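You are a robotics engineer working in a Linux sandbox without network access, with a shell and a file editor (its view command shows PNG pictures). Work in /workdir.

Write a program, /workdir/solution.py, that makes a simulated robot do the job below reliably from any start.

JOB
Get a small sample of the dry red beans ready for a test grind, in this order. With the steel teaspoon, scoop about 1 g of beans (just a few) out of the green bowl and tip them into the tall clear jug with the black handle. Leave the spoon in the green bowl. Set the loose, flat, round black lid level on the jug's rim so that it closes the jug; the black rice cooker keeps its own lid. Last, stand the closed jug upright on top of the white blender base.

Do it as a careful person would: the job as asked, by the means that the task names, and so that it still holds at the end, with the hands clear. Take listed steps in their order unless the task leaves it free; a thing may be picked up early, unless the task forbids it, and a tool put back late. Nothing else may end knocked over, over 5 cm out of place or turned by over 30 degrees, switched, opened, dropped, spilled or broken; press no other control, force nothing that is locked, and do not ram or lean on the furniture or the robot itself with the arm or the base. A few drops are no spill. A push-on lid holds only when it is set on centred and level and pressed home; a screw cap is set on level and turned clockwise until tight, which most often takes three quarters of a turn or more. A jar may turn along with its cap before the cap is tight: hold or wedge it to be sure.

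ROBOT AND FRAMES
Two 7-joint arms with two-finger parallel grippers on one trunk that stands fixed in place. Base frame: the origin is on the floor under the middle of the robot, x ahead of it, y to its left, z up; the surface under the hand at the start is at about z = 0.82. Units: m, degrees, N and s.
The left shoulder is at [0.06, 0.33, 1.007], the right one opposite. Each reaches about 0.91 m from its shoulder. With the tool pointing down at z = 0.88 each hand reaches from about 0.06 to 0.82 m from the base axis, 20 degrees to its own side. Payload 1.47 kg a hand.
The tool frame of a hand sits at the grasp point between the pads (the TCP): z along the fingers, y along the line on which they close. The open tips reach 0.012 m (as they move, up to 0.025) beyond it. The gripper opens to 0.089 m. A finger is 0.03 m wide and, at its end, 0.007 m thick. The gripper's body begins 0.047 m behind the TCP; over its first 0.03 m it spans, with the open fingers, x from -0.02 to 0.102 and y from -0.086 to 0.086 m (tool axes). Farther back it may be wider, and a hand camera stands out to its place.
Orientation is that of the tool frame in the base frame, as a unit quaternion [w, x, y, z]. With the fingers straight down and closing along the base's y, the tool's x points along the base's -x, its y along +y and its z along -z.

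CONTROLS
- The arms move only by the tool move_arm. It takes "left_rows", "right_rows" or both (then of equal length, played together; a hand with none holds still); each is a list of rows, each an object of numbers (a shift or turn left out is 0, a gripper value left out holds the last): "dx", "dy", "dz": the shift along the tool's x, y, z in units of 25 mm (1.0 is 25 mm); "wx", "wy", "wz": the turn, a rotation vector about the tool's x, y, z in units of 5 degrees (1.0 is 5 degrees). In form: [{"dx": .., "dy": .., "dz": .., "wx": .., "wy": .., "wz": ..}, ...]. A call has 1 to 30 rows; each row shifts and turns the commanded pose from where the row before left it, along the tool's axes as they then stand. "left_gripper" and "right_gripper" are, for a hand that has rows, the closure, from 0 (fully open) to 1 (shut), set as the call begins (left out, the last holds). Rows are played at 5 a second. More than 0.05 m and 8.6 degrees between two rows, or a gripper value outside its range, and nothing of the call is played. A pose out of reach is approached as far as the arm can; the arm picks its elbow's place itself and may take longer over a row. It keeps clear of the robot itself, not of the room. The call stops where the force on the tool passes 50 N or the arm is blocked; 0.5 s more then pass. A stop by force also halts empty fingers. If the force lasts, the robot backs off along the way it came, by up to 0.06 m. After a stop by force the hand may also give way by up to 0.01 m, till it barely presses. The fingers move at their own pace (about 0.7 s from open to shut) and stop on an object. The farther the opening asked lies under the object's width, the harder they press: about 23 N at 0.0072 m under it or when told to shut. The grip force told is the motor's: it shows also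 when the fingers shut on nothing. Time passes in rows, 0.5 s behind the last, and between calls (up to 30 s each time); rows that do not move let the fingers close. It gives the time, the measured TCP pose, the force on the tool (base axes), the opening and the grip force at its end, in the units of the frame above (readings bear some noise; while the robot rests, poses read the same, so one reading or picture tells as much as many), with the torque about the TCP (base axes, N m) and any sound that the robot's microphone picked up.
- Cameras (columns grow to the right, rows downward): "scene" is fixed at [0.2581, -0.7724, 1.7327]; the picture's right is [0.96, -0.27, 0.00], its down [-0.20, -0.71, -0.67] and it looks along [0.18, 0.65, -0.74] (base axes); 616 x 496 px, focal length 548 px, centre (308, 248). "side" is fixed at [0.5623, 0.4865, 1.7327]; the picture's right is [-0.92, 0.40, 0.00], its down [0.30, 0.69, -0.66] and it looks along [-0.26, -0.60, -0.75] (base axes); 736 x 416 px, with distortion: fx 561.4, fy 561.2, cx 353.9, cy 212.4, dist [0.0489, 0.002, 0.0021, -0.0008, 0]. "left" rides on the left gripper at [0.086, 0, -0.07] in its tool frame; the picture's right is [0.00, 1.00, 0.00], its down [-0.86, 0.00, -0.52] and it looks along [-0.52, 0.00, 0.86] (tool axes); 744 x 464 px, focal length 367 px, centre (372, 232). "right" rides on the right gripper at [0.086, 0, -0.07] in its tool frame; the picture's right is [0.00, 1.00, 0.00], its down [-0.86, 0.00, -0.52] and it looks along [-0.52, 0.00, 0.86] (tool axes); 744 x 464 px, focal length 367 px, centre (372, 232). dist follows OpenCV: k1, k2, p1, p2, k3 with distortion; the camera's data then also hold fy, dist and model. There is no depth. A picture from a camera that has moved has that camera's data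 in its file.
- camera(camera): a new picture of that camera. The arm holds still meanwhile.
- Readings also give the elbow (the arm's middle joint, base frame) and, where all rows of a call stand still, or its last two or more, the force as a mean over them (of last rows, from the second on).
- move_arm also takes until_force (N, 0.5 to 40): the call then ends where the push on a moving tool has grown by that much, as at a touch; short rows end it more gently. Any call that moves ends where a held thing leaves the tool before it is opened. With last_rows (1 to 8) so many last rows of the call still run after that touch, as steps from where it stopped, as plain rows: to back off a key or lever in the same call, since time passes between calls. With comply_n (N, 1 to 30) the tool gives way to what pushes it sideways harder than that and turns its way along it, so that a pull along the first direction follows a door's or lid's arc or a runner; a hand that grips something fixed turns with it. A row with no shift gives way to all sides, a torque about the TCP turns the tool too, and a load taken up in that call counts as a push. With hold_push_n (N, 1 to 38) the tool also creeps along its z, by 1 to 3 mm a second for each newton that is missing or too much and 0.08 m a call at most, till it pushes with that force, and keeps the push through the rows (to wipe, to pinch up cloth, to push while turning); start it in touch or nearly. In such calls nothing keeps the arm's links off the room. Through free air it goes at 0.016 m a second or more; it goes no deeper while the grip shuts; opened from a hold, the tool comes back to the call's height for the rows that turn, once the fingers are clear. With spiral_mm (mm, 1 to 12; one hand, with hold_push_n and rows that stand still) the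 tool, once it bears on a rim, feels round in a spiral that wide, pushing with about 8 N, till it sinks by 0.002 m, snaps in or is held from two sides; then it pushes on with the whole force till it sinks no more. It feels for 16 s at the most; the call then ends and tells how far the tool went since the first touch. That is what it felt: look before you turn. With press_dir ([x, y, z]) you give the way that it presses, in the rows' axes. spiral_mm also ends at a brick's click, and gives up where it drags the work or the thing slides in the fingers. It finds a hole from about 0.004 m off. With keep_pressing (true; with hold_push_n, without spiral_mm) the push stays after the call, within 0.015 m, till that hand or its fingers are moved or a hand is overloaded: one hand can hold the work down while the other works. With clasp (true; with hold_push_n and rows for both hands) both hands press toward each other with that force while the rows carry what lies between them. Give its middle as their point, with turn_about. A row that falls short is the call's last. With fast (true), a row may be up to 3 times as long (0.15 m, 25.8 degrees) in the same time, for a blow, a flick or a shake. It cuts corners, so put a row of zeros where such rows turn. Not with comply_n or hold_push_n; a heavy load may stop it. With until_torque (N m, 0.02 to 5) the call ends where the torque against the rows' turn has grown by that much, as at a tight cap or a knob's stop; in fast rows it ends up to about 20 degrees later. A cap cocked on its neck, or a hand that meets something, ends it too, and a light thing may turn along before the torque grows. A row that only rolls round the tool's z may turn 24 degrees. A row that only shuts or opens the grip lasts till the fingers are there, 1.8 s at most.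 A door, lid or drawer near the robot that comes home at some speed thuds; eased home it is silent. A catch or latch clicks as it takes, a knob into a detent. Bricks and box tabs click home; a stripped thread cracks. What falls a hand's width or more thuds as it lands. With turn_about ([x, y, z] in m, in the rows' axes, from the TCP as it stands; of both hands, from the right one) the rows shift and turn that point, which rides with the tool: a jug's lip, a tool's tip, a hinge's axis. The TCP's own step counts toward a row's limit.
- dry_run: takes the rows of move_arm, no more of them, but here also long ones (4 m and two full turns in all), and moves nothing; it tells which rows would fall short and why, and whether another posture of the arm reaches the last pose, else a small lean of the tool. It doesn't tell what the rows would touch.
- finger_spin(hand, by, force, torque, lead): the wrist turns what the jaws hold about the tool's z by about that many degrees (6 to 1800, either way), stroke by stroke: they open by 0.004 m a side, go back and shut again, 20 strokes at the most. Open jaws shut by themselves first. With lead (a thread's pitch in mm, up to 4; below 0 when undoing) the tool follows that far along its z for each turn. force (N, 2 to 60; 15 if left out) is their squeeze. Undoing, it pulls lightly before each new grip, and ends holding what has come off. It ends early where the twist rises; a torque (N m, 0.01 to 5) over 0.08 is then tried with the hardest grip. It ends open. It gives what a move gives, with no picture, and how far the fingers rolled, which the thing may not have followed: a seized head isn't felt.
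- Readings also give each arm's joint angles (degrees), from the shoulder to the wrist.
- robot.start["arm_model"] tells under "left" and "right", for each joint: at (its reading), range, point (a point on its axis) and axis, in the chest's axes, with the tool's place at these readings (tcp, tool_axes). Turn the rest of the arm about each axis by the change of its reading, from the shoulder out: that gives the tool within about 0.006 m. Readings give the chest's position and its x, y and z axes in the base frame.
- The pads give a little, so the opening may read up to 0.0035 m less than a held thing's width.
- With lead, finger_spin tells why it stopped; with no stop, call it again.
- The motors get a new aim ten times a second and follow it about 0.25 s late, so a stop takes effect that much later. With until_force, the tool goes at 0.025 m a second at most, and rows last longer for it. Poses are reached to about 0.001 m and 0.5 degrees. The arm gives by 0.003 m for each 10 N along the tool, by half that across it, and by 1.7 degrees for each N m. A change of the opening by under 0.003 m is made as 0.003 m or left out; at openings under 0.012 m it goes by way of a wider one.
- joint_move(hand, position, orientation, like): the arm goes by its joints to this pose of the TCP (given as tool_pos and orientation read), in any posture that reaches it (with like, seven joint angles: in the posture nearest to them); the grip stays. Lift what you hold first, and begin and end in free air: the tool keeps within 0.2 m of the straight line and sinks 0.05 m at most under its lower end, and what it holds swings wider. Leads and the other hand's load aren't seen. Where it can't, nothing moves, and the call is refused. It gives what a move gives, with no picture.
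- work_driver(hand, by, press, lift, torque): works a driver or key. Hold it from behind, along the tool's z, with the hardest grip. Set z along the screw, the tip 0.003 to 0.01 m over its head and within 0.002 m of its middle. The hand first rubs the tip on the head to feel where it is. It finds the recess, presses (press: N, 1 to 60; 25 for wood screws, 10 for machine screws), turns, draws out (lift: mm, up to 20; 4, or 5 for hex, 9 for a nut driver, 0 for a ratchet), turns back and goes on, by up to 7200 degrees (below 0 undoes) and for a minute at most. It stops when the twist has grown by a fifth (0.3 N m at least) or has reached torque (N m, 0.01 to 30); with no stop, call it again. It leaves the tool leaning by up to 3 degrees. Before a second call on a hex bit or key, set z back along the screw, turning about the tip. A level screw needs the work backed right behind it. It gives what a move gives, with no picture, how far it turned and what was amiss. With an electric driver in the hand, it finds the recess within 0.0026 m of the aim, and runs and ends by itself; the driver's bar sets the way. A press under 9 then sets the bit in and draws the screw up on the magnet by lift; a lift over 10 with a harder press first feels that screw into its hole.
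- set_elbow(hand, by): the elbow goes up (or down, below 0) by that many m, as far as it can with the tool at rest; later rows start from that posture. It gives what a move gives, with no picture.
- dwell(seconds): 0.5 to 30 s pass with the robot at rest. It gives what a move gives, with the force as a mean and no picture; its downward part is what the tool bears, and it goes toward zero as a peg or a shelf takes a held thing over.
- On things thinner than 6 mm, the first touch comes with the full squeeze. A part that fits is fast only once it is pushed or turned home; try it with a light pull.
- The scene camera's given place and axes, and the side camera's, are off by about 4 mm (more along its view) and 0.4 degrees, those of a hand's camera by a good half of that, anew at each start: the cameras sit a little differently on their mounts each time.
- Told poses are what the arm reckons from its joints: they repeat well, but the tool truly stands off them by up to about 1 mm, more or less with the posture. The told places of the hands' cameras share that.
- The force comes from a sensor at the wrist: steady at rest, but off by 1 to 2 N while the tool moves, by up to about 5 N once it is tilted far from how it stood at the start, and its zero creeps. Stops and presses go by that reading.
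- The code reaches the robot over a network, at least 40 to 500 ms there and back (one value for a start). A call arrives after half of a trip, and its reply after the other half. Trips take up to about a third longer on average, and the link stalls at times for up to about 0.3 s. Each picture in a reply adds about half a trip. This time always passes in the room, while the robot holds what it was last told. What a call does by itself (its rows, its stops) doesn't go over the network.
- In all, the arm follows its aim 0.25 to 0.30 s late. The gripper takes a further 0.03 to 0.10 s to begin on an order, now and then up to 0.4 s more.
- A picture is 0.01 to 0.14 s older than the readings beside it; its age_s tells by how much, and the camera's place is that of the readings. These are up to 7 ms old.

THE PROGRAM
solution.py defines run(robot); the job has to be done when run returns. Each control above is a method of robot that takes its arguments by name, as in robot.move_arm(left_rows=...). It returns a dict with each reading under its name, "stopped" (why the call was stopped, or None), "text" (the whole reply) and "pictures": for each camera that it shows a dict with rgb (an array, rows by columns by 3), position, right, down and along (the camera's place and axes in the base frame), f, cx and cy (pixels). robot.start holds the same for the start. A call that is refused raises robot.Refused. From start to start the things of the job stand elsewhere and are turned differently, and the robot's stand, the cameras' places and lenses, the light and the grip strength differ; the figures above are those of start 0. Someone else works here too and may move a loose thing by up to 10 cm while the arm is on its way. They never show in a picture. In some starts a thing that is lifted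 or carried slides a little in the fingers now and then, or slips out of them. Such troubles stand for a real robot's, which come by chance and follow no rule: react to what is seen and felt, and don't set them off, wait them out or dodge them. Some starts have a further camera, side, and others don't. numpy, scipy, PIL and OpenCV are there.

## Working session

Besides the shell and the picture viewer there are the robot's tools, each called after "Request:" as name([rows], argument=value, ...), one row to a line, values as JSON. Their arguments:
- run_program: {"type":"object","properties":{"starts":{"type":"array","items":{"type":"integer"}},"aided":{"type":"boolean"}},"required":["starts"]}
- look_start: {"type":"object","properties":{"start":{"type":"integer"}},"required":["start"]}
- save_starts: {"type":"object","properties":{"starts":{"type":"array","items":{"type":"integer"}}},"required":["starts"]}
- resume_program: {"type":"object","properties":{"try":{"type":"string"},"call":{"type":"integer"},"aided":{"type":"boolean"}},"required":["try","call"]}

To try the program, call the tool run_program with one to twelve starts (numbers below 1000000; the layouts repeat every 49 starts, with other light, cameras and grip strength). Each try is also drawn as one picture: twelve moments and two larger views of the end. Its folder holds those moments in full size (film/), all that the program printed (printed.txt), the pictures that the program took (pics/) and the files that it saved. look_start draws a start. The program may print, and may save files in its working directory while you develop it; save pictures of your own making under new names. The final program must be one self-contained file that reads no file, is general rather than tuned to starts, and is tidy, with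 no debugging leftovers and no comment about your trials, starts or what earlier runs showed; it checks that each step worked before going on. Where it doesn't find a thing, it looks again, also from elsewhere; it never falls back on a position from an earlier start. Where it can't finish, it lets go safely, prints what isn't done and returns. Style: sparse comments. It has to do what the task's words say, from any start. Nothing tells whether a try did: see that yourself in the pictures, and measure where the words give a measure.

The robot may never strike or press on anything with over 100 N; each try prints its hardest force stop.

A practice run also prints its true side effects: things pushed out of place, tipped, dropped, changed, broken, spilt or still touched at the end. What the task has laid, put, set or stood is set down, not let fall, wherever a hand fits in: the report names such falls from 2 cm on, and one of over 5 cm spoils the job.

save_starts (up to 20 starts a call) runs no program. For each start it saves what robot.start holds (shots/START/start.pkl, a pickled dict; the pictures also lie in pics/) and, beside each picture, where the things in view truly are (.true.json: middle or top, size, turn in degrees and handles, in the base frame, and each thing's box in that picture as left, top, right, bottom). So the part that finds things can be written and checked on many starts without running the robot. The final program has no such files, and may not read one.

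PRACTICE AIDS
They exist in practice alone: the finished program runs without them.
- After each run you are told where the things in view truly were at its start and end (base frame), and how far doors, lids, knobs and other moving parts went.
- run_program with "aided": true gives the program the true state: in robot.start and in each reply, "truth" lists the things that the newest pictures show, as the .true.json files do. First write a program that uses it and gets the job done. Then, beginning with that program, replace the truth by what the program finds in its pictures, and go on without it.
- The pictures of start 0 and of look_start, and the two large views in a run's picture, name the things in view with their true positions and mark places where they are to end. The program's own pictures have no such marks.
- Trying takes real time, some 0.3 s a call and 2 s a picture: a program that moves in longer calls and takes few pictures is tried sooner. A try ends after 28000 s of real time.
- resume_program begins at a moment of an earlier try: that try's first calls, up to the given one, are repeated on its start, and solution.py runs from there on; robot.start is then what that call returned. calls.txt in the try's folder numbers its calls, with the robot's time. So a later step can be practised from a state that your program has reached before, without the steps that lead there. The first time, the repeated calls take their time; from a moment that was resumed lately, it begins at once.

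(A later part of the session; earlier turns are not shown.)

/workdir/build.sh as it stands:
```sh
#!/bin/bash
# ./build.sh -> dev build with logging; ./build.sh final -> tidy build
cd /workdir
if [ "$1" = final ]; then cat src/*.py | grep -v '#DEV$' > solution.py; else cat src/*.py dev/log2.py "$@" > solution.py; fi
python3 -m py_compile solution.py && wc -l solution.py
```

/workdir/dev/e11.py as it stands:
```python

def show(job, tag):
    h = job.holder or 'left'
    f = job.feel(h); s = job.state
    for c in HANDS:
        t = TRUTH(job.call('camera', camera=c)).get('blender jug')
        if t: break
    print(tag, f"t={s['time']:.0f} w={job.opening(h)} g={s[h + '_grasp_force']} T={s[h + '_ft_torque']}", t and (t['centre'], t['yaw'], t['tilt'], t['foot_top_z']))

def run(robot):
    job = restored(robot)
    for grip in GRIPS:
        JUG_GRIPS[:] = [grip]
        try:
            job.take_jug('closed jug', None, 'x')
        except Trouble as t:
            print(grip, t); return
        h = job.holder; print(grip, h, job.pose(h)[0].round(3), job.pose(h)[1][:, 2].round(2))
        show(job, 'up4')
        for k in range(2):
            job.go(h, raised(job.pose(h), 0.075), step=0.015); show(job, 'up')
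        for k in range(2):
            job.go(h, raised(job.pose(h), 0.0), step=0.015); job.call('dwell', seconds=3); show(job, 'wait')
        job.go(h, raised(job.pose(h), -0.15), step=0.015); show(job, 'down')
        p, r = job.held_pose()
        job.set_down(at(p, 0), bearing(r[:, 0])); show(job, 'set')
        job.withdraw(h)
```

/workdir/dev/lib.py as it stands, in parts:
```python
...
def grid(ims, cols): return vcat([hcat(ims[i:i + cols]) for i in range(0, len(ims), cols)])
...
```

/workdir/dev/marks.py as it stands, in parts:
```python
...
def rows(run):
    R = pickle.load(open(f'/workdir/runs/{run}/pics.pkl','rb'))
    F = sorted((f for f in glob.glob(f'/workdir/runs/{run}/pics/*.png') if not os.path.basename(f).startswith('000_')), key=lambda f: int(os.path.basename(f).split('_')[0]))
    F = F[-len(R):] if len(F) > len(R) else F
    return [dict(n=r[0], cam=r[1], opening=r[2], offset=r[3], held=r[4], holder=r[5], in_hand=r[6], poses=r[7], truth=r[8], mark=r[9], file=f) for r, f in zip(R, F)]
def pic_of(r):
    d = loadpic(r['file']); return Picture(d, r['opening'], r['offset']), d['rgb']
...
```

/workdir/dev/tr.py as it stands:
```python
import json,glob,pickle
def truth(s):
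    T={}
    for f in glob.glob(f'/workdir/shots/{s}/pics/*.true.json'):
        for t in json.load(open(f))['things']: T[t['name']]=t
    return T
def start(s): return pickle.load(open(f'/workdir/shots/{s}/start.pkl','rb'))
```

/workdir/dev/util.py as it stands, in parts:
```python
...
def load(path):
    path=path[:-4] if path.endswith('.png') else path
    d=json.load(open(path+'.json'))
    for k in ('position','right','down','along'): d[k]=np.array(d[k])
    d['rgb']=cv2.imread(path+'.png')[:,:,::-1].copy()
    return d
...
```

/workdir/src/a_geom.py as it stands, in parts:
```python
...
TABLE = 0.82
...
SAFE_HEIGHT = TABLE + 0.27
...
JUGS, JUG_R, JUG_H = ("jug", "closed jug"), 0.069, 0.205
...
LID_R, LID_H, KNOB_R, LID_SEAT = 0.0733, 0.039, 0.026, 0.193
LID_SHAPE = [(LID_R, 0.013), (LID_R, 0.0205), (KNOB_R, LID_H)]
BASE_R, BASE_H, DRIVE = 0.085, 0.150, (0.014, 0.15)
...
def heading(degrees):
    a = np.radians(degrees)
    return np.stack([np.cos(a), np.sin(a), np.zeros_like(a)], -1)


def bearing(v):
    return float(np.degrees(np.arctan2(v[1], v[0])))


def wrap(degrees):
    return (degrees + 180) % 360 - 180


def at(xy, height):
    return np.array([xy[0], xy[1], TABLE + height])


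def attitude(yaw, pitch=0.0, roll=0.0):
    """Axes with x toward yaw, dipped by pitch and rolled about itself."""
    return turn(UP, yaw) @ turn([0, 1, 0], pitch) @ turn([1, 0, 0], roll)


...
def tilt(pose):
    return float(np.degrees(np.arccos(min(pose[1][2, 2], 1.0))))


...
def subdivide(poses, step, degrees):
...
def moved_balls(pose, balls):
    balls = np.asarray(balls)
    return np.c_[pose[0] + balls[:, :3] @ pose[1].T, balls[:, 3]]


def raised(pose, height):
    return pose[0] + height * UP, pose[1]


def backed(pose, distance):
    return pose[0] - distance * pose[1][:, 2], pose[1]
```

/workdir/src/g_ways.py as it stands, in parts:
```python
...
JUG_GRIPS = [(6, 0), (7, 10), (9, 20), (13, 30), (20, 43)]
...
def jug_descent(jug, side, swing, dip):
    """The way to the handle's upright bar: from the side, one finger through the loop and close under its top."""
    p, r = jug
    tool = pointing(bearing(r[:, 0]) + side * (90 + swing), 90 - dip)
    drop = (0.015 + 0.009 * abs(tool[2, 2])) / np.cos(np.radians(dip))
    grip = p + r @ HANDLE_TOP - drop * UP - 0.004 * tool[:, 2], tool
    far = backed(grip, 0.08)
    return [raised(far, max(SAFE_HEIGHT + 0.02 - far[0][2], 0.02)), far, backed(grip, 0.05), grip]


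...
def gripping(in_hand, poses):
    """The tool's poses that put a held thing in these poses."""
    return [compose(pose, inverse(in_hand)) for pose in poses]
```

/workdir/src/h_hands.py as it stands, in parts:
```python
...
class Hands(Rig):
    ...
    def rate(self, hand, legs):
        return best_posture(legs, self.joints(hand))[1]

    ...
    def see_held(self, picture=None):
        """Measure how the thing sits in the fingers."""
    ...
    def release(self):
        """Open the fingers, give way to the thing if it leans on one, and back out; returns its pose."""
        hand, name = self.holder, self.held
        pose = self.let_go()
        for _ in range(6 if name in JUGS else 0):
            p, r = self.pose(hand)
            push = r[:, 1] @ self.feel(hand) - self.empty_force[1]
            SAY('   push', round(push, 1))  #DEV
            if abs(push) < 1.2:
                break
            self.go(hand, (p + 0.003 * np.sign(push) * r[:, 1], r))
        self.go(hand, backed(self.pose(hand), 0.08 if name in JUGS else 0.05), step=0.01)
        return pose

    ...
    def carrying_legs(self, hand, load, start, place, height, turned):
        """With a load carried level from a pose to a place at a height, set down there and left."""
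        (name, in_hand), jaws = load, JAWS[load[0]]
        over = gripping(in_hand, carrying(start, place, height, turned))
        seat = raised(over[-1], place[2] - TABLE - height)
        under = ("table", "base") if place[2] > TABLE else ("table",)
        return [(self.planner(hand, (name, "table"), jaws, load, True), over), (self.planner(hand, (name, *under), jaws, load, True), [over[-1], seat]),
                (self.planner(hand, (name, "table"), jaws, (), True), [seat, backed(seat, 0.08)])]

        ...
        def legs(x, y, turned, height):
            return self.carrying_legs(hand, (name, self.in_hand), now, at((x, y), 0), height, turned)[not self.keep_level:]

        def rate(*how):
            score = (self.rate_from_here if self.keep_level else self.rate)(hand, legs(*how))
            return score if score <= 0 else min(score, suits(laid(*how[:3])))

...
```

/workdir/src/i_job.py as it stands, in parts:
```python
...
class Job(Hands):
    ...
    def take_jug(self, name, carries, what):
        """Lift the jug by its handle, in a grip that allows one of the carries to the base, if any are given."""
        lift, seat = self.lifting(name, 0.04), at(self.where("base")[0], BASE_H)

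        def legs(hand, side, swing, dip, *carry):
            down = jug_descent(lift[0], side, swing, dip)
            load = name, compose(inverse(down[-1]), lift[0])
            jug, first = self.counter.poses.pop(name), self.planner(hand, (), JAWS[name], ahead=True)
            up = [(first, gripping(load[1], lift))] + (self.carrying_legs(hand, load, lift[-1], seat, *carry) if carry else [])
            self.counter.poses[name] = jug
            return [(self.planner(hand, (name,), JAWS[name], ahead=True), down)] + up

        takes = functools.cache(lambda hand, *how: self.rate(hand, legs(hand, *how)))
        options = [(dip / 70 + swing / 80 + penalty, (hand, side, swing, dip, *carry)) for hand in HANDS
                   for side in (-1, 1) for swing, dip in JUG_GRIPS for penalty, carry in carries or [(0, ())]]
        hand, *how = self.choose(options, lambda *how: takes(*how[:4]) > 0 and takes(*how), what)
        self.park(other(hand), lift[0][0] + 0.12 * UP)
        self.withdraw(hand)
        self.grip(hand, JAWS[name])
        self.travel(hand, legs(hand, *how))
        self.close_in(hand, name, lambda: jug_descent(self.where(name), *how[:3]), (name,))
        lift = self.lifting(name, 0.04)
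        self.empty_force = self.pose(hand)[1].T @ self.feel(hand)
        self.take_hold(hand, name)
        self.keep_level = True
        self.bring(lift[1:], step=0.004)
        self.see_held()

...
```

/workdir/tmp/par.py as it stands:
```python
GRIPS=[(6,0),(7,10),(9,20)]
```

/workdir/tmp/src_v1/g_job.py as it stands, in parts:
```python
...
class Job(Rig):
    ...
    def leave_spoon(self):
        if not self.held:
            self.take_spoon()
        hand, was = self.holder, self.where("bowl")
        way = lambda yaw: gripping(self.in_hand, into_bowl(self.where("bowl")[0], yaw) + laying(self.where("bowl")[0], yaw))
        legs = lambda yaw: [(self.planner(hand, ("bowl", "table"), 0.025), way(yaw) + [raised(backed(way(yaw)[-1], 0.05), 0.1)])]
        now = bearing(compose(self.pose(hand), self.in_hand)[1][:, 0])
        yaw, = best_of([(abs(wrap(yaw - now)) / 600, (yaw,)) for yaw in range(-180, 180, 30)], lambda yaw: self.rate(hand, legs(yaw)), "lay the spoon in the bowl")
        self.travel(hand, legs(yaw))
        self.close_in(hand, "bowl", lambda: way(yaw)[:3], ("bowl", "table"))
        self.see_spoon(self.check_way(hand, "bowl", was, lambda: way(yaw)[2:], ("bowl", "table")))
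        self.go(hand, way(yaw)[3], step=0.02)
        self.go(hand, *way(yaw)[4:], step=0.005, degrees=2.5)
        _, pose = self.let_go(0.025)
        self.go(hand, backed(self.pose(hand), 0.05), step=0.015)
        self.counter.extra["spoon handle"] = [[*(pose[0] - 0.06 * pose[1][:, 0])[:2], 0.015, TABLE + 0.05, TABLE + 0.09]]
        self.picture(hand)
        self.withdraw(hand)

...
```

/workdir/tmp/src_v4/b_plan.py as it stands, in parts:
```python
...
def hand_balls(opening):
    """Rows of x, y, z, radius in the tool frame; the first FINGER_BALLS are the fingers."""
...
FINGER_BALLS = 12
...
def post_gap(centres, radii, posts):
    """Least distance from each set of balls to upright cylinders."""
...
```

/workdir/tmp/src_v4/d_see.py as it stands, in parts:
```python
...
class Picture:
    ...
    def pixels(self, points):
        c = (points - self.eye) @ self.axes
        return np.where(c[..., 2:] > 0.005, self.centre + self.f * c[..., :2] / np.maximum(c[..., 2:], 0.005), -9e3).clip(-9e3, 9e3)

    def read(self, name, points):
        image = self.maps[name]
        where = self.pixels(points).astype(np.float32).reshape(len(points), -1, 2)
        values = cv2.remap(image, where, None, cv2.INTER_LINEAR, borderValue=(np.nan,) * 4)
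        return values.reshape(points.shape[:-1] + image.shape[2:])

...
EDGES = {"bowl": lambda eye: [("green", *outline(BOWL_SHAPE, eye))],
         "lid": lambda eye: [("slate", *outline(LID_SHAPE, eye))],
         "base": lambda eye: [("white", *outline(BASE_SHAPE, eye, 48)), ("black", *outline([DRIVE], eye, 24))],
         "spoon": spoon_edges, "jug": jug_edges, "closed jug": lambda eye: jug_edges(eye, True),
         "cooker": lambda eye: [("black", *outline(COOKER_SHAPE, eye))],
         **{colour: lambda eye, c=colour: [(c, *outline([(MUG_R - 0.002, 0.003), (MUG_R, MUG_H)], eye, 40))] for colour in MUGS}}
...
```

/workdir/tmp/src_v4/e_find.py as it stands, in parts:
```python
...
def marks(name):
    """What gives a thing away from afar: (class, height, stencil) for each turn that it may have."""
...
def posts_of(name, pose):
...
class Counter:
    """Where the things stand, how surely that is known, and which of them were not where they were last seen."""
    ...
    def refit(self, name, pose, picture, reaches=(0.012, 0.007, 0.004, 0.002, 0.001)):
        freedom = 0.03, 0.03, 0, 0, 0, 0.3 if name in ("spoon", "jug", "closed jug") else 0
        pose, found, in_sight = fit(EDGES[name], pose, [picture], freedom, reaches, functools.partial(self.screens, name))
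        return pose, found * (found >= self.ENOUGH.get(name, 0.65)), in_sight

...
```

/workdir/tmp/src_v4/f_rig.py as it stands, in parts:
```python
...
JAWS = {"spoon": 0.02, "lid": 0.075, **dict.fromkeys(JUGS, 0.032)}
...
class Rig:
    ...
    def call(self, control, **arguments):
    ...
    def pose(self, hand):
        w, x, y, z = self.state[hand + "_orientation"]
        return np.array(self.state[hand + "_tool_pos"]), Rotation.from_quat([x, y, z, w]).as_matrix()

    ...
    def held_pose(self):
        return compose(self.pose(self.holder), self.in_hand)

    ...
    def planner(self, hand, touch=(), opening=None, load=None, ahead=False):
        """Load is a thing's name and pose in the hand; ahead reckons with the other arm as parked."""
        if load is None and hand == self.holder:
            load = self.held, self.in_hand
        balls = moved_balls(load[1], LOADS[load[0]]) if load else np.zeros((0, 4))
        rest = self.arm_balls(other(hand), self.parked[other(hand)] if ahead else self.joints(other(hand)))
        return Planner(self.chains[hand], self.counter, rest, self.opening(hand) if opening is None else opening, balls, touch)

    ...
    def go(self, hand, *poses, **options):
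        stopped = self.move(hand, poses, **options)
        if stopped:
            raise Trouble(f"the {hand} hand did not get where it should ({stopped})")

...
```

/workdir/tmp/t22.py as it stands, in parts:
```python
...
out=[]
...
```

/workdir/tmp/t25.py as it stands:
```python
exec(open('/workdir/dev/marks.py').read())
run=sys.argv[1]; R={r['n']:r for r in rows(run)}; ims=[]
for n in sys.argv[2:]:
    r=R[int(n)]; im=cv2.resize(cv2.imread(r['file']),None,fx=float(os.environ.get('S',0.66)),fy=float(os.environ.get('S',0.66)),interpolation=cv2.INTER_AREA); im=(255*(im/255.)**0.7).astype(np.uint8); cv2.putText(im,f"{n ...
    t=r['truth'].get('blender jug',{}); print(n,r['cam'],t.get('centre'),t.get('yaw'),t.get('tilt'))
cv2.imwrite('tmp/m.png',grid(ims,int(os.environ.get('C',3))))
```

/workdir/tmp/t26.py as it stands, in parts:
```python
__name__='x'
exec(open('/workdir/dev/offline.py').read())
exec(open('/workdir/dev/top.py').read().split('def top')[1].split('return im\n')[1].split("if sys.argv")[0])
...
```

```bash
cd /workdir; grep -v camera runs/023_start7/log.txt | sed -e 's/, /,/g' -e 's/stopped in row \([0-9]*\) ([a-z]* hand): the force on the tool changed.*/TOUCH \1/' | cut -c1-220 | tail -62
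```

```text
   best x ('left',1,6,0) 0.13
  [1] 392.5 joint r n=0  p=[0.2585,-0.4633,1.2527] z=[0.16,0.48,-0.87] w=0.0745/0.1 F=[-1.0,-0.6,0.7] T=[0.0,-0.1,-0.05] q=[-32,-26,-18,95,22,123,71] like_err=0  
  [2] 393.5 move_ l n=1 {'left_gripper': 0.6404494382022472} p=[0.2585,0.4632,1.2519] z=[0.16,-0.48,-0.86] w=0.0319/0.1 F=[-0.08,-0.76,1.58] T=[0.21,0.02,0.03] q=[22,-45,-39,98,4,115,101]  
  [3] 398.8 joint l n=0  p=[0.296,0.0829,1.1094] z=[0.1,-1.0,0.0] w=0.0319/0.0 F=[-1.1,-1.3,3.6] T=[0.54,0.07,0.18] q=[14,-52,-7,168,92,74,-118] like_err=1  
   note closed jug [0.4119,-0.0051] 177 f=0.94 s=0.70 doubt=3.4 moved=4.0 err=[-0.1,-2.1],-2.9
  [6] 405.8 move_ l n=15 {'until_force': 4} p=[0.2992,0.0848,0.9685] z=[0.06,-1.0,-0.0] w=0.0319/0.1 F=[-0.9,-1.1,3.6] T=[0.54,0.05,0.14] q=[15,-18,-15,170,92,84,-152]  
   note closed jug [0.4103,0.021] -169 f=0.80 s=0.68 doubt=2.9 moved=26.1 err=[-1.7,24.0],11.4
   note closed jug [0.4076,-0.0022] -177 f=0.85 s=1.00 doubt=7.1 moved=23.3 err=[-4.4,0.8],2.5
  [9] 408.7 move_ l n=4 {'until_force': 4} p=[0.2914,0.0461,0.9687] z=[0.14,-0.99,0.0] w=0.0319/0.1 F=[-1.1,-1.2,3.3] T=[0.48,0.09,0.18] q=[22,-23,-7,174,110,76,-154]  
   note closed jug [0.408,0.028] -163 f=0.83 s=0.56 doubt=2.9 moved=30.1 err=[-4.0,31.0],17.0
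   note closed jug [0.4076,-0.002] -177 f=0.85 s=1.00 doubt=7.1 moved=30.0 err=[-4.4,1.0],3.3
  [12] 412.1 move_ l n=6 {'until_force': 4} p=[0.299,-0.0041,0.9682] z=[0.16,-0.99,0.0] w=0.0319/0.0 F=[-1.2,-1.0,3.5] T=[0.5,0.1,0.18] q=[29,-17,0,169,125,73,-157]  
  [13] 413.4 dwell l n=0 {'seconds': 0.6} p=[0.2991,-0.0038,0.9681] z=[0.16,-0.99,0.0] w=0.0319/0.1 F=[-1.21,-1.05,3.47] T=[0.5,0.09,0.18] q=[29,-17,0,169,125,73,-157]  
  [14] 414.7 move_ l n=1 {'left_gripper': 1.0} p=[0.2996,-0.0035,0.9676] z=[0.16,-0.99,0.0] w=0.0194/27.5 F=[0.45,-0.62,3.14] T=[0.47,0.2,0.26] q=[29,-17,0,169,125,73,-157]  
  [16] 418.0 move_ l n=11  p=[0.2989,-0.0029,1.0068] z=[0.16,-0.99,-0.0] w=0.0198/28.0 F=[-1.4,-1.4,-4.7] T=[0.51,0.86,0.22] q=[30,-27,1,169,124,66,-148]  
   held closed jug f=0.63 s=0.64 shift=[1.2,-0.1,-5.1] turn=[1.6,-0.1,1.7] at=[0.4066,-0.0025,0.8547] ypr=[-175.3,0.1,1.5] true=[0.38,-0.003,0.96] -180.0 tilt=1 z=[0.855,1.065]
  [19] 419.9 dwell l n=0 {'seconds': 0.6} p=[0.2988,-0.0029,1.0069] z=[0.16,-0.99,-0.0] w=0.0198/27.8 F=[-1.43,-1.26,-4.86] T=[0.51,0.87,0.22] q=[30,-27,1,169,124,66,-148]  
  [21] 422.2 move_ l n=5  p=[0.2985,-0.0039,1.0824] z=[0.16,-0.99,-0.0] w=0.0175/28.0 F=[-0.8,-1.3,-4.6] T=[0.48,0.81,0.15] q=[31,-41,3,165,118,57,-132]  
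  [22] 423.4 dwell l n=0 {'seconds': 0.6} p=[0.299,-0.0037,1.0819] z=[0.16,-0.99,-0.01] w=0.0175/28.1 F=[-0.97,-1.21,-4.87] T=[0.51,0.87,0.17] q=[31,-41,3,165,118,57,-131]  
  [24] 426.1 move_ l n=5  p=[0.2988,-0.0028,1.1573] z=[0.16,-0.99,0.0] w=0.0175/27.7 F=[-1.1,-1.6,-4.9] T=[0.51,0.87,0.18] q=[32,-48,4,159,111,51,-117]  
  [25] 427.3 dwell l n=0 {'seconds': 0.6} p=[0.2987,-0.0028,1.1574] z=[0.16,-0.99,0.0] w=0.0175/27.8 F=[-1.03,-1.54,-4.89] T=[0.51,0.87,0.15] q=[32,-48,4,159,111,51,-117]  
  [27] 428.4 move_ l n=1  p=[0.2987,-0.0028,1.1574] z=[0.16,-0.99,0.0] w=0.0175/27.9 F=[-1.02,-1.53,-4.89] T=[0.49,0.87,0.17] q=[32,-48,4,159,111,51,-117]  
  [28] 432.0 dwell l n=0 {'seconds': 3} p=[0.2987,-0.0028,1.1574] z=[0.16,-0.99,0.0] w=0.0175/28.0 F=[-1.03,-1.53,-4.91] T=[0.49,0.86,0.16] q=[32,-48,4,159,111,51,-117]  
  [29] 433.2 dwell l n=0 {'seconds': 0.6} p=[0.2987,-0.0028,1.1574] z=[0.16,-0.99,0.0] w=0.0175/27.3 F=[-1.04,-1.54,-4.92] T=[0.49,0.87,0.16] q=[32,-48,4,159,111,51,-117]  
  [31] 434.3 move_ l n=1  p=[0.2987,-0.0028,1.1574] z=[0.16,-0.99,0.0] w=0.0175/27.8 F=[-1.04,-1.54,-4.89] T=[0.48,0.88,0.2] q=[32,-48,4,159,111,51,-117]  
  [32] 437.9 dwell l n=0 {'seconds': 3} p=[0.2987,-0.0029,1.1574] z=[0.16,-0.99,0.0] w=0.0175/27.8 F=[-1.04,-1.57,-4.87] T=[0.5,0.87,0.16] q=[32,-48,4,159,111,51,-117]  
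  [33] 439.3 dwell l n=0 {'seconds': 0.6} p=[0.2987,-0.0028,1.1574] z=[0.16,-0.99,0.0] w=0.0175/28.0 F=[-1.06,-1.59,-4.88] T=[0.51,0.87,0.18] q=[32,-48,4,159,111,51,-117]  
  [35] 442.2 move_ l n=10  p=[0.2976,-0.0028,1.0082] z=[0.16,-0.99,-0.01] w=0.0175/28.4 F=[-1.0,-1.3,-4.9] T=[0.51,0.87,0.17] q=[29,-28,2,169,124,66,-147]  
  [36] 443.4 dwell l n=0 {'seconds': 0.6} p=[0.2976,-0.0029,1.0081] z=[0.16,-0.99,-0.0] w=0.0175/27.7 F=[-1.25,-1.16,-4.84] T=[0.53,0.88,0.2] q=[29,-28,2,169,124,66,-148]  
   held closed jug f=0.67 s=0.64 shift=[3.1,-2.0,3.3] turn=[-2.6,-1.2,-2.8] at=[0.4024,-0.0012,0.8591] ypr=[-178.1,-1.2,-1.1] true=[0.378,-0.005,0.963] 176.0 tilt=5 z=[0.851,1.076]
  [40] 445.4 move_ l n=2 {'until_force': 4} p=[0.2972,-0.0067,0.9958] z=[0.21,-0.98,0.01] w=0.0175/28.4 F=[-1.4,-1.2,-4.4] T=[0.55,0.93,0.22] q=[30,-26,4,170,130,67,-153]  
   held closed jug f=0.66 s=0.64 shift=[0.2,-2.1,0.6] turn=[-0.9,-0.2,-0.8] at=[0.4048,-0.0012,0.8495] ypr=[-176.1,-0.2,-1.0] true=[0.379,-0.005,0.953] 179.0 tilt=4 z=[0.844,1.063]
  [43] 447.3 move_ l n=2 {'until_force': 4} p=[0.2976,-0.0063,0.9815] z=[0.23,-0.97,0.03] w=0.0175/28.0 F=[-1.7,-1.2,-4.6] T=[0.49,0.93,0.27] q=[30,-22,4,171,133,71,-158]  
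  [44] 448.5 dwell l n=0 {'seconds': 0.6} p=[0.2978,-0.0062,0.9818] z=[0.23,-0.97,0.03] w=0.0175/27.9 F=[-1.47,-1.18,-4.54] T=[0.52,0.93,0.23] q=[30,-22,4,171,133,70,-158]  
  [45] 451.0 move_ l n=20 {'until_force': 2} p=[0.2981,-0.0059,0.9672] z=[0.23,-0.97,0.03] w=0.0175/28.2 F=[-1.2,-1.3,-4.1] T=[0.48,0.85,0.24] q=[29,-18,3,171,133,74,-161]  TOUCH 9
  [46] 452.3 dwell l n=0 {'seconds': 0.6} p=[0.298,-0.0059,0.9673] z=[0.23,-0.97,0.03] w=0.0175/28.0 F=[-1.04,-1.26,-3.93] T=[0.47,0.81,0.24] q=[29,-18,3,171,133,74,-161]  
  [47] 453.1 move_ l n=1  p=[0.2978,-0.0058,0.9671] z=[0.23,-0.97,0.03] w=0.0175/28.3 F=[-2.0,-0.8,-2.5] T=[0.44,0.77,0.21] q=[29,-18,3,171,133,74,-161]  
  [48] 454.4 dwell l n=0 {'seconds': 0.6} p=[0.2978,-0.0058,0.967] z=[0.23,-0.97,0.03] w=0.0175/27.8 F=[-2.29,-0.99,-2.28] T=[0.44,0.76,0.21] q=[29,-18,3,171,133,74,-161]  
  [49] 455.2 move_ l n=1  p=[0.2976,-0.0057,0.9666] z=[0.22,-0.97,0.03] w=0.0175/28.3 F=[-3.1,-0.8,0.0] T=[0.4,0.68,0.24] q=[29,-17,3,171,133,74,-162]  
  [50] 456.5 dwell l n=0 {'seconds': 0.6} p=[0.2975,-0.0058,0.9662] z=[0.23,-0.97,0.04] w=0.0175/28.0 F=[-2.97,-0.2,1.28] T=[0.39,0.47,0.28] q=[29,-17,3,171,133,74,-162]  
  [51] 457.4 move_ l n=1  p=[0.2971,-0.0054,0.9661] z=[0.23,-0.97,0.04] w=0.0175/28.0 F=[-2.7,-0.6,1.7] T=[0.32,0.42,0.26] q=[29,-17,3,171,133,75,-162]  
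  [52] 458.6 dwell l n=0 {'seconds': 0.6} p=[0.2971,-0.0054,0.966] z=[0.23,-0.97,0.04] w=0.0175/28.0 F=[-2.54,-0.69,1.75] T=[0.32,0.41,0.25] q=[29,-17,3,171,133,75,-162]  
  [53] 459.5 move_ l n=1  p=[0.2966,-0.0052,0.9656] z=[0.22,-0.97,0.04] w=0.0175/27.9 F=[-3.7,-0.1,3.7] T=[0.24,0.33,0.22] q=[29,-17,3,171,133,75,-162]  
  [54] 460.7 dwell l n=0 {'seconds': 0.6} p=[0.2965,-0.0054,0.9655] z=[0.22,-0.97,0.04] w=0.0175/27.6 F=[-3.7,-0.08,3.8] T=[0.25,0.33,0.22] q=[29,-17,3,171,133,75,-162]  
  [55] 461.6 move_ l n=1  p=[0.296,-0.0053,0.9647] z=[0.22,-0.97,0.04] w=0.0175/28.4 F=[-4.6,0.5,6.4] T=[0.26,0.24,0.19] q=[29,-16,3,171,133,75,-163]  
  [56] 462.8 dwell l n=0 {'seconds': 0.6} p=[0.296,-0.0053,0.9646] z=[0.23,-0.97,0.04] w=0.0175/27.6 F=[-4.45,0.32,6.17] T=[0.27,0.24,0.18] q=[29,-16,3,171,133,75,-163]  
  [57] 463.7 move_ l n=1  p=[0.2956,-0.0052,0.9642] z=[0.22,-0.97,0.04] w=0.0175/27.7 F=[-3.8,0.1,6.2] T=[0.22,0.17,0.19] q=[29,-16,3,171,133,76,-163]  
  [58] 464.9 dwell l n=0 {'seconds': 0.6} p=[0.2956,-0.0052,0.9642] z=[0.22,-0.97,0.04] w=0.0175/27.5 F=[-3.9,-0.07,6.45] T=[0.22,0.17,0.23] q=[29,-16,3,171,133,76,-163]  
  [59] 465.8 move_ l n=1  p=[0.2947,-0.0045,0.9635] z=[0.22,-0.97,0.05] w=0.0175/27.7 F=[-2.3,-0.4,7.1] T=[0.15,0.07,0.15] q=[29,-16,3,171,133,76,-164]  
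  [60] 467.0 dwell l n=0 {'seconds': 0.6} p=[0.2948,-0.0045,0.9635] z=[0.22,-0.97,0.05] w=0.0175/28.3 F=[-2.22,-0.71,6.73] T=[0.14,0.09,0.14] q=[29,-16,3,171,133,76,-164]  
  [61] 467.9 move_ l n=1  p=[0.2943,-0.0047,0.9633] z=[0.23,-0.97,0.05] w=0.0175/28.1 F=[-3.5,0.4,8.6] T=[0.26,0.06,0.25] q=[29,-16,3,172,133,76,-164]  
  [62] 469.1 dwell l n=0 {'seconds': 0.6} p=[0.2945,-0.0048,0.9634] z=[0.23,-0.97,0.05] w=0.0175/28.0 F=[-3.61,0.22,8.65] T=[0.19,0.08,0.23] q=[29,-16,3,171,133,76,-164]  
  [63] 472.0 move_ l n=1 {'left_gripper': 0.595505617977528} p=[0.2941,-0.0041,0.9625] z=[0.23,-0.97,0.03] w=0.0361/0.0 F=[-1.2,-0.87,2.9] T=[0.5,0.14,0.22] q=[29,-17,3,172,133,75,-162]  
  [64] 473.2 dwell l n=0 {'seconds': 0.6} p=[0.2942,-0.0039,0.9625] z=[0.23,-0.97,0.03] w=0.0361/0.1 F=[-1.26,-1.03,3.61] T=[0.52,0.15,0.22] q=[29,-17,3,172,133,75,-162]  
   push 0.0
  [65] 474.9 move_ l n=8  p=[0.2852,0.0364,0.9569] z=[0.23,-0.97,0.03] w=0.0361/0.0 F=[-1.2,-1.4,3.4] T=[0.47,0.13,0.2] q=[23,-22,-2,177,123,77,-161]  
```

View /workdir/runs/023_start7/film.png

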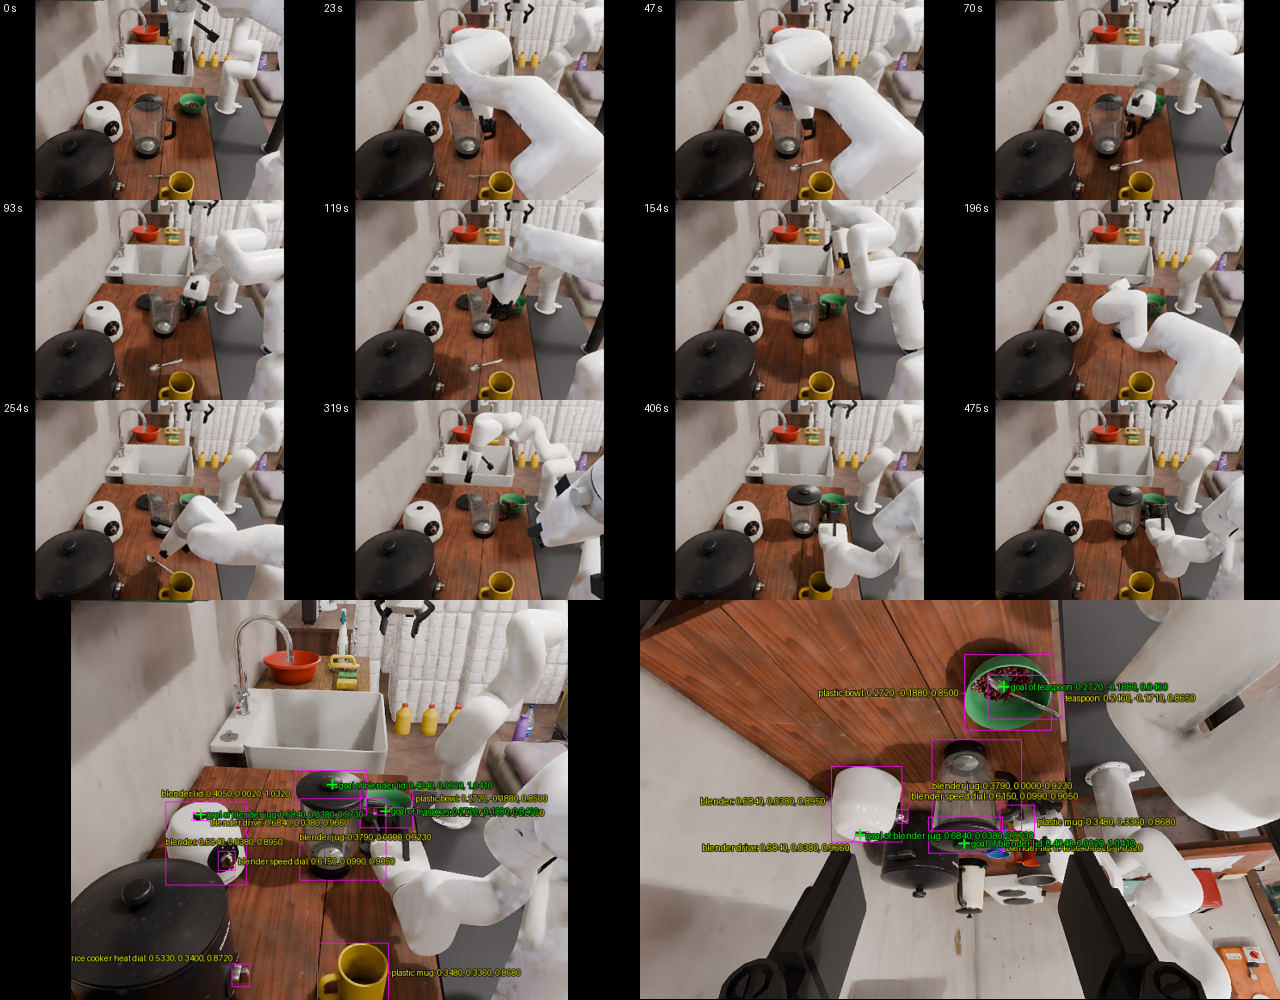

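```bash
cd /workdir; cat dev/marks.py; ls runs/023_start7/pics | head -20; S=0.62 python3 tmp/t25.py 023_start7 4 7 10 17 38 39
```

```text
exec(open('/workdir/dev/lib.py').read())
def rows(run):
    R = pickle.load(open(f'/workdir/runs/{run}/pics.pkl','rb'))
    F = sorted((f for f in glob.glob(f'/workdir/runs/{run}/pics/*.png') if not os.path.basename(f).startswith('000_')), key=lambda f: int(os.path.basename(f).split('_')[0]))
    F = F[-len(R):] if len(F) > len(R) else F
    return [dict(n=r[0], cam=r[1], opening=r[2], offset=r[3], held=r[4], holder=r[5], in_hand=r[6], poses=r[7], truth=r[8], mark=r[9], file=f) for r, f in zip(R, F)]
def pic_of(r):
    d = loadpic(r['file']); return Picture(d, r['opening'], r['offset']), d['rgb']
def crop(rgb, c, h, size=300, gamma=0.75, label=None):
    S = size / 2 / h; M = np.array([[S, 0, size / 2 - S * c[0]], [0, S, size / 2 - S * c[1]]])
    im = cv2.warpAffine((255 * (rgb[:, :, ::-1] / 255.) ** gamma).astype(np.uint8), M, (size, size), flags=cv2.INTER_CUBIC)
    if label: cv2.putText(im, label, (3, 13), 0, 0.42, (0, 255, 255), 1)
    return im
299_left.json
299_left.png
303_left.json
303_left.png
304_right.json
304_right.png
307_left.json
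307_left.png
308_right.json
308_right.png
310_left.json
310_left.png
311_right.json
311_right.png
315_left.json
315_left.png
317_left.json
317_left.png
318_right.json
318_right.png
4 left [0.387, -0.003, 0.923] 180.0 0
7 left [0.387, -0.003, 0.923] 180.0 0
10 left [0.387, -0.003, 0.923] 180.0 0
17 left [0.38, -0.003, 0.96] -180.0 1
38 left [0.378, -0.005, 0.963] 176.0 5
39 right [0.378, -0.005, 0.963] 176.0 5
```

View /workdir/tmp/m.png

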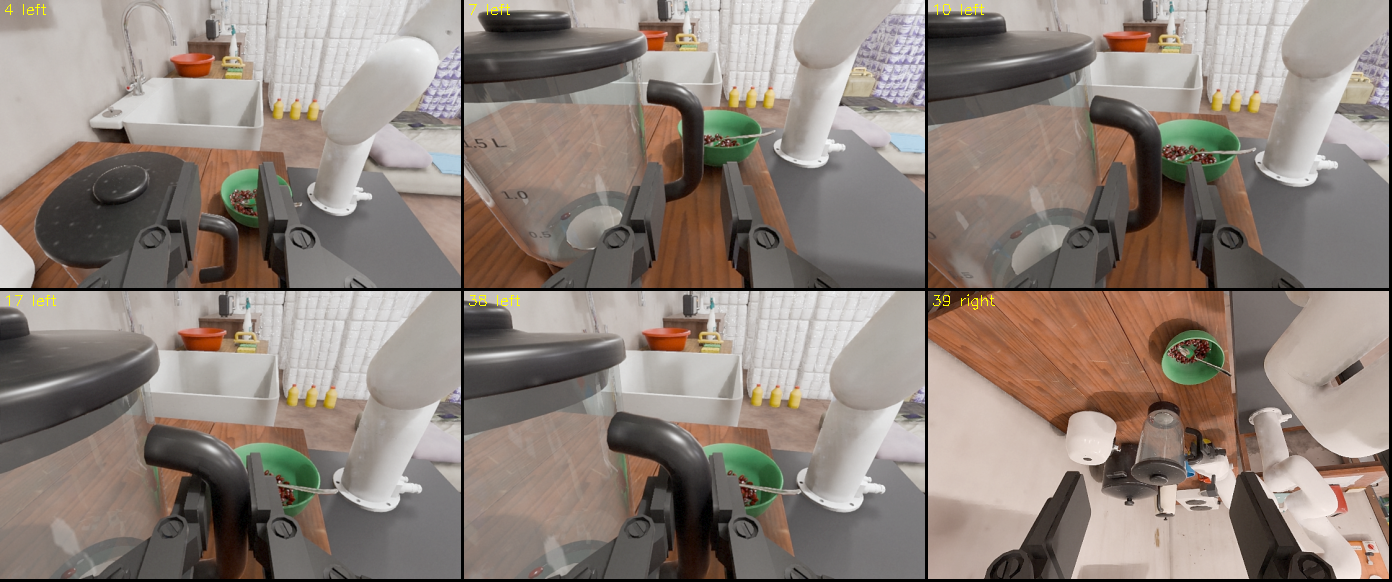

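```bash
cd /workdir; cat dev/lib.py; cat > tmp/t27.py <<'EOF'
exec(open('/workdir/dev/marks.py').read())
run=sys.argv[1]; R={r['n']:r for r in rows(run)}; ims=[]
for n in sys.argv[2:]:
    r=R[int(n)]; pic,rgb=pic_of(r); t=r['truth']['blender jug']
    true=(np.r_[np.array(t['centre'][:2])-0.025*heading(t['yaw'])[:2],t['foot_top_z'][0]],attitude(t['yaw']))
    name='closed jug' if 'closed jug' in r['poses'] or r['held']=='closed jug' else 'jug'
    c=Counter(); pose,f,s=c.refit(name,true,pic)
    print(n,'err',(1000*(pose[0]-true[0])).round(1),round(wrap(bearing(pose[1][:,0])-t['yaw']),1),round(f,2),round(s,2),'eye',pic.eye.round(3))
    im=np.ascontiguousarray((255*(rgb[:,:,::-1]/255.)**0.7).astype(np.uint8))
    for (p,rr),col in ((true,(0,255,0)),(pose,(0,0,255))):
        for kind,pts,nrm in EDGES[name](rr.T@(pic.eye-p)):
            for u in pic.pixels(p+pts@rr.T): cv2.circle(im,tuple(int(v) for v in np.round(u)),2 if col[1] else 1,col,-1)
    ims.append(im)
cv2.imwrite('tmp/m.png',grid(ims,2))
EOF
python3 tmp/t27.py 023_start7 7 10
```

```text
import sys, os, glob, json, pickle, time, warnings
os.chdir('/workdir')
for _f in sorted(glob.glob('/workdir/src/*.py')): exec(compile(open(_f).read(), _f, 'exec'))
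sys.path.insert(0, '/workdir/dev')
from tr import truth, start
np.set_printoptions(precision=4, suppress=True, linewidth=170)
def hcat(ims):
    h = max(i.shape[0] for i in ims); return np.hstack([np.pad(i, ((0, h - i.shape[0]), (0, 3), (0, 0))) for i in ims])
def vcat(ims):
    w = max(i.shape[1] for i in ims); return np.vstack([np.pad(i, ((0, 3), (0, w - i.shape[1]), (0, 0))) for i in ims])
def grid(ims, cols): return vcat([hcat(ims[i:i + cols]) for i in range(0, len(ims), cols)])
def loadpic(path):
    path = path[:-4] if path.endswith('.png') else path
    d = json.load(open(path + '.json')); d['rgb'] = cv2.imread(path + '.png')[:, :, ::-1].copy(); return d
NAMES = {'bowl': 'plastic bowl', 'lid': 'blender lid', 'base': 'blender', 'spoon': 'teaspoon', 'jug': 'blender jug'}
def true_pose(T, name):
    t = T[NAMES[name]]; c = np.array(t['centre'][:2])
    if name == 'jug': c = c - 0.025 * heading(t['yaw'])[:2]
    return at(c, 0), attitude(t['yaw'])
def overlay(pic, rgb, edges, pose, size=400, reach=0.002, gamma=0.7, label=None):
    p, r = pose; G = edges(r.T @ (pic.eye - p))
    uv = np.concatenate([pic.pixels(p + P @ r.T) for _, P, _ in G]); uv = uv[(uv[:, 0] > -50) & (uv[:, 0] < 800) & (uv[:, 1] > -50) & (uv[:, 1] < 520)]
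    if not len(uv): return np.zeros((size, size, 3), np.uint8)
    c = (uv.max(0) + uv.min(0)) / 2; h = np.ptp(uv, axis=0).max() / 2 * 1.1 + 4; S = size / 2 / h
    M = np.array([[S, 0, size / 2 - S * c[0]], [0, S, size / 2 - S * c[1]]])
    im = cv2.warpAffine((255 * (rgb[:, :, ::-1] / 255.) ** gamma).astype(np.uint8), M, (size, size), flags=cv2.INTER_CUBIC)
    for k, P, N in G:
        W = p + P @ r.T; m, cl = pic.edges(k, W, N @ r.T, reach)
        for u, c_ in zip(pic.pixels(W) @ M[:, :2].T + M[:, 2], cl):
            cv2.circle(im, tuple(np.round(u).astype(int).tolist()), 1, (255, 128, 0) if np.isnan(c_) else (0, 255, 255) if c_ > 0.3 else (255, 0, 255), -1)
    if label: cv2.putText(im, label, (3, 13), 0, 0.42, (255, 255, 255), 1)
    return im
def true_things(s):
    out = {}; mugs = []
    for f in sorted(glob.glob(f'/workdir/shots/{s}/pics/*.true.json')):
        for t in json.load(open(f))['things']:
            if t['name'] == 'plastic mug' and not any(m['centre'] == t['centre'] for m in mugs): mugs.append(t)
    T = truth(s)
    for n in NAMES:
        if NAMES[n] in T: out[n] = true_pose(T, n)
    if 'rice cooker lid' in T: out['cooker'] = at(T['rice cooker lid']['centre'], 0), attitude(0)
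    return out, [(at(np.array(t['centre'][:2]) - 0.0195 * heading(t['yaw'])[:2], 0), attitude(t['yaw'])) for t in mugs]
def SAY(*a): pass
def NOTE(*a): pass
def HELD(*a): pass
def MARK(*a): pass
def LOG(*a): pass
def BEANMAP(*a): pass
7 err [-3.7 29.9  0. ] 15.1 0.81 0.68 eye [0.293 0.158 1.053]
10 err [-2.9 27.3  0. ] 14.7 0.87 0.57 eye [0.279 0.119 1.053]
```

View /workdir/tmp/m.png

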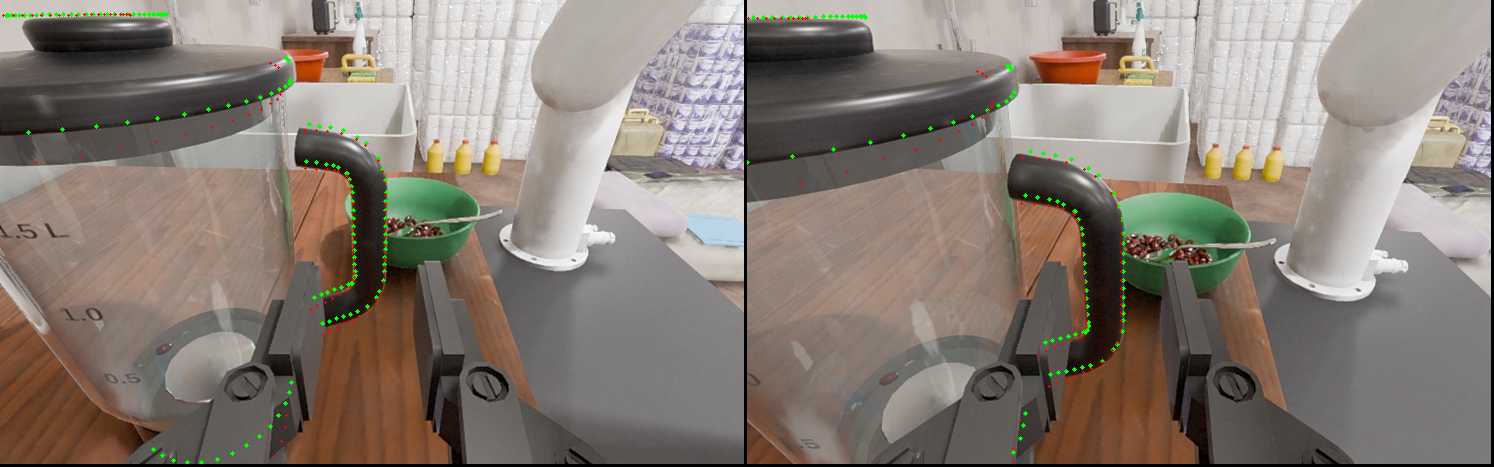

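```bash
cd /workdir; cat > tmp/t28.py <<'EOF'
exec(open('/workdir/dev/marks.py').read())
R={r['n']:r for r in rows('023_start7')}
base=list(LID_SHAPE)
for rad,z in ((0.061,0),(0.063,0),(0.065,0),(0.063,0.001),(0.065,0.001),(0.063,-0.001)):
    LID_SHAPE[:]=[(rad,z)]+base; out=[]
    for n in (4,7,10,15):
        r=R[n]; pic,rgb=pic_of(r); t=r['truth']['blender jug']
        true=(np.r_[np.array(t['centre'][:2])-0.025*heading(t['yaw'])[:2],t['foot_top_z'][0]],attitude(t['yaw']))
        pose,f,s=Counter().refit('closed jug',true,pic)
        out.append(f"{(1000*(pose[0]-true[0]))[:2].round(1)} {wrap(bearing(pose[1][:,0])-t['yaw']):.1f} f{f:.2f}")
    print(rad,z,*out,sep=' | ')
EOF
python3 tmp/t28.py
```

```text
0.061 | 0 | [-0.1 -2.1] -2.9 f0.94 | [-0.5  1.9] -1.5 f0.83 | [-0.5  2.2] -1.0 f0.89 | [-0.6  2.6] 0.7 f0.70
0.063 | 0 | [-0.1 -2.1] -2.9 f0.94 | [-0.6 -0.8] -3.1 f0.78 | [-0.6 -1.2] -2.8 f0.84 | [-0.4 -0.5] -1.5 f0.76
0.065 | 0 | [-0.1 -2.1] -2.9 f0.94 | [-0.8 -3.3] -4.6 f0.78 | [-0.9 -4.4] -4.7 f0.80 | [ 0.8 -2. ] -2.2 f0.65
0.063 | 0.001 | [-0.1 -2.1] -2.9 f0.94 | [-0.4  3.7] -0.4 f0.84 | [-0.5  3.5] -0.2 f0.89 | [-0.7  2.2] 0.4 f0.73
0.065 | 0.001 | [-0.1 -2.1] -2.9 f0.94 | [-0.5  0.9] -2.1 f0.80 | [-0.5  0.2] -2.0 f0.85 | [-0.1 -0.2] -1.2 f0.74
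0.063 | -0.001 | [-0.1 -2.1] -2.9 f0.94 | [-0.9 -4.5] -5.3 f0.79 | [-1.  -5.5] -5.3 f0.79 | [ 0.3 -3.2] -3.1 f0.65
```

```bash
cd /workdir; python3 - <<'EOF'
s=open('src/a_geom.py').read()
s=s.replace("LID_SHAPE = [(LID_R, 0.013),","LID_SHAPE = [(0.0625, 0.0), (LID_R, 0.013),")
open('src/a_geom.py','w').write(s)
s=open('src/g_ways.py').read()
s=s.replace("""    far = backed(grip, 0.08)
    return [raised(far, max(SAFE_HEIGHT + 0.02 - far[0][2], 0.02)), far, backed(grip, 0.05), grip]""","""    near = backed(grip, 0.055)
    return [raised(near, SAFE_HEIGHT + 0.02 - near[0][2]), near, grip]""")
open('src/g_ways.py','w').write(s)
s=open('src/h_hands.py').read()
s=s.replace("backed(self.pose(hand), 0.08 if name in JUGS else 0.05)","backed(self.pose(hand), 0.05)")
s=s.replace("[seat, backed(seat, 0.08)])]","[seat, backed(seat, 0.055)])]")
open('src/h_hands.py','w').write(s)
s=open('src/i_job.py').read()
old=s[s.index("            jug, first = self.counter.poses.pop(name)"):s.index("        takes = functools.cache(lambda hand, *how: self.rate(hand, legs(hand, *how)))")]
new='''            jug = self.counter.poses.pop(name)
            up = [(self.planner(hand, (), JAWS[name], ahead=True), down[1:] + gripping(load[1], lift[1:]))]
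            up += self.carrying_legs(hand, load, lift[-1], seat, *carry) if carry else []
            self.counter.poses[name] = jug
            return [(self.planner(hand, (), JAWS[name], ahead=True), down[:2])] + up

'''
s=s.replace(old,new)
open('src/i_job.py','w').write(s)
EOF
cat > tmp/t29.py <<'EOF'
__name__='x'
exec(open('/workdir/dev/offline.py').read())
jug=at((0,0),0),attitude(0); posts=posts_of('closed jug',jug)
for swing,dip in JUG_GRIPS:
    d=jug_descent(jug,1,swing,dip); out=[]
    for seg in (d[:2],d[1:]):
        P=subdivide(seg,0.005,5); row=[]
        for balls in (hand_balls(0.032)[:FINGER_BALLS],hand_balls(0.032)[FINGER_BALLS:]):
            row.append(round(1000*min(float(post_gap((b:=moved_balls(g,balls))[:,:3],b[:,3],posts)) for g in P)))
        out.append(row)
    print(swing,dip,'down fingers/body',out[0],'in',out[1],'z',round(d[-1][0][2]-TABLE,4))
EOF
python3 tmp/t29.py
```

```text
6 0 down fingers/body [21, 40] in [-10, 4] z 0.148
7 10 down fingers/body [20, 40] in [-10, 5] z 0.1469
9 20 down fingers/body [20, 40] in [-10, 5] z 0.1451
13 30 down fingers/body [21, 39] in [-11, 7] z 0.1425
20 43 down fingers/body [15, 37] in [-12, 9] z 0.1368
```

```bash
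cd /workdir; sed -i 's/        show(job, .up4.)/        show(job, "up4")/; s/    for k in range(2):\n            job.go(h, raised(job.pose(h), 0.0)/XX/' dev/e11.py; python3 - <<'EOF'
s=open('/workdir/dev/e11.py').read()
s=s.replace("""        for k in range(2):
            job.go(h, raised(job.pose(h), 0.0), step=0.015); job.call('dwell', seconds=3); show(job, 'wait')
""","""        job.see_held(); p, r = job.held_pose(); print('   est', p.round(3), round(tilt((p, r)), 1), round(bearing(r[:, 0]), 1))
""")
open('/workdir/dev/e11.py','w').write(s)
EOF
echo "GRIPS=[(9,20),(7,10),(6,0)]" > tmp/par.py; ./build.sh tmp/state.py tmp/par.py dev/e11.py
```

```text
1943 solution.py
```

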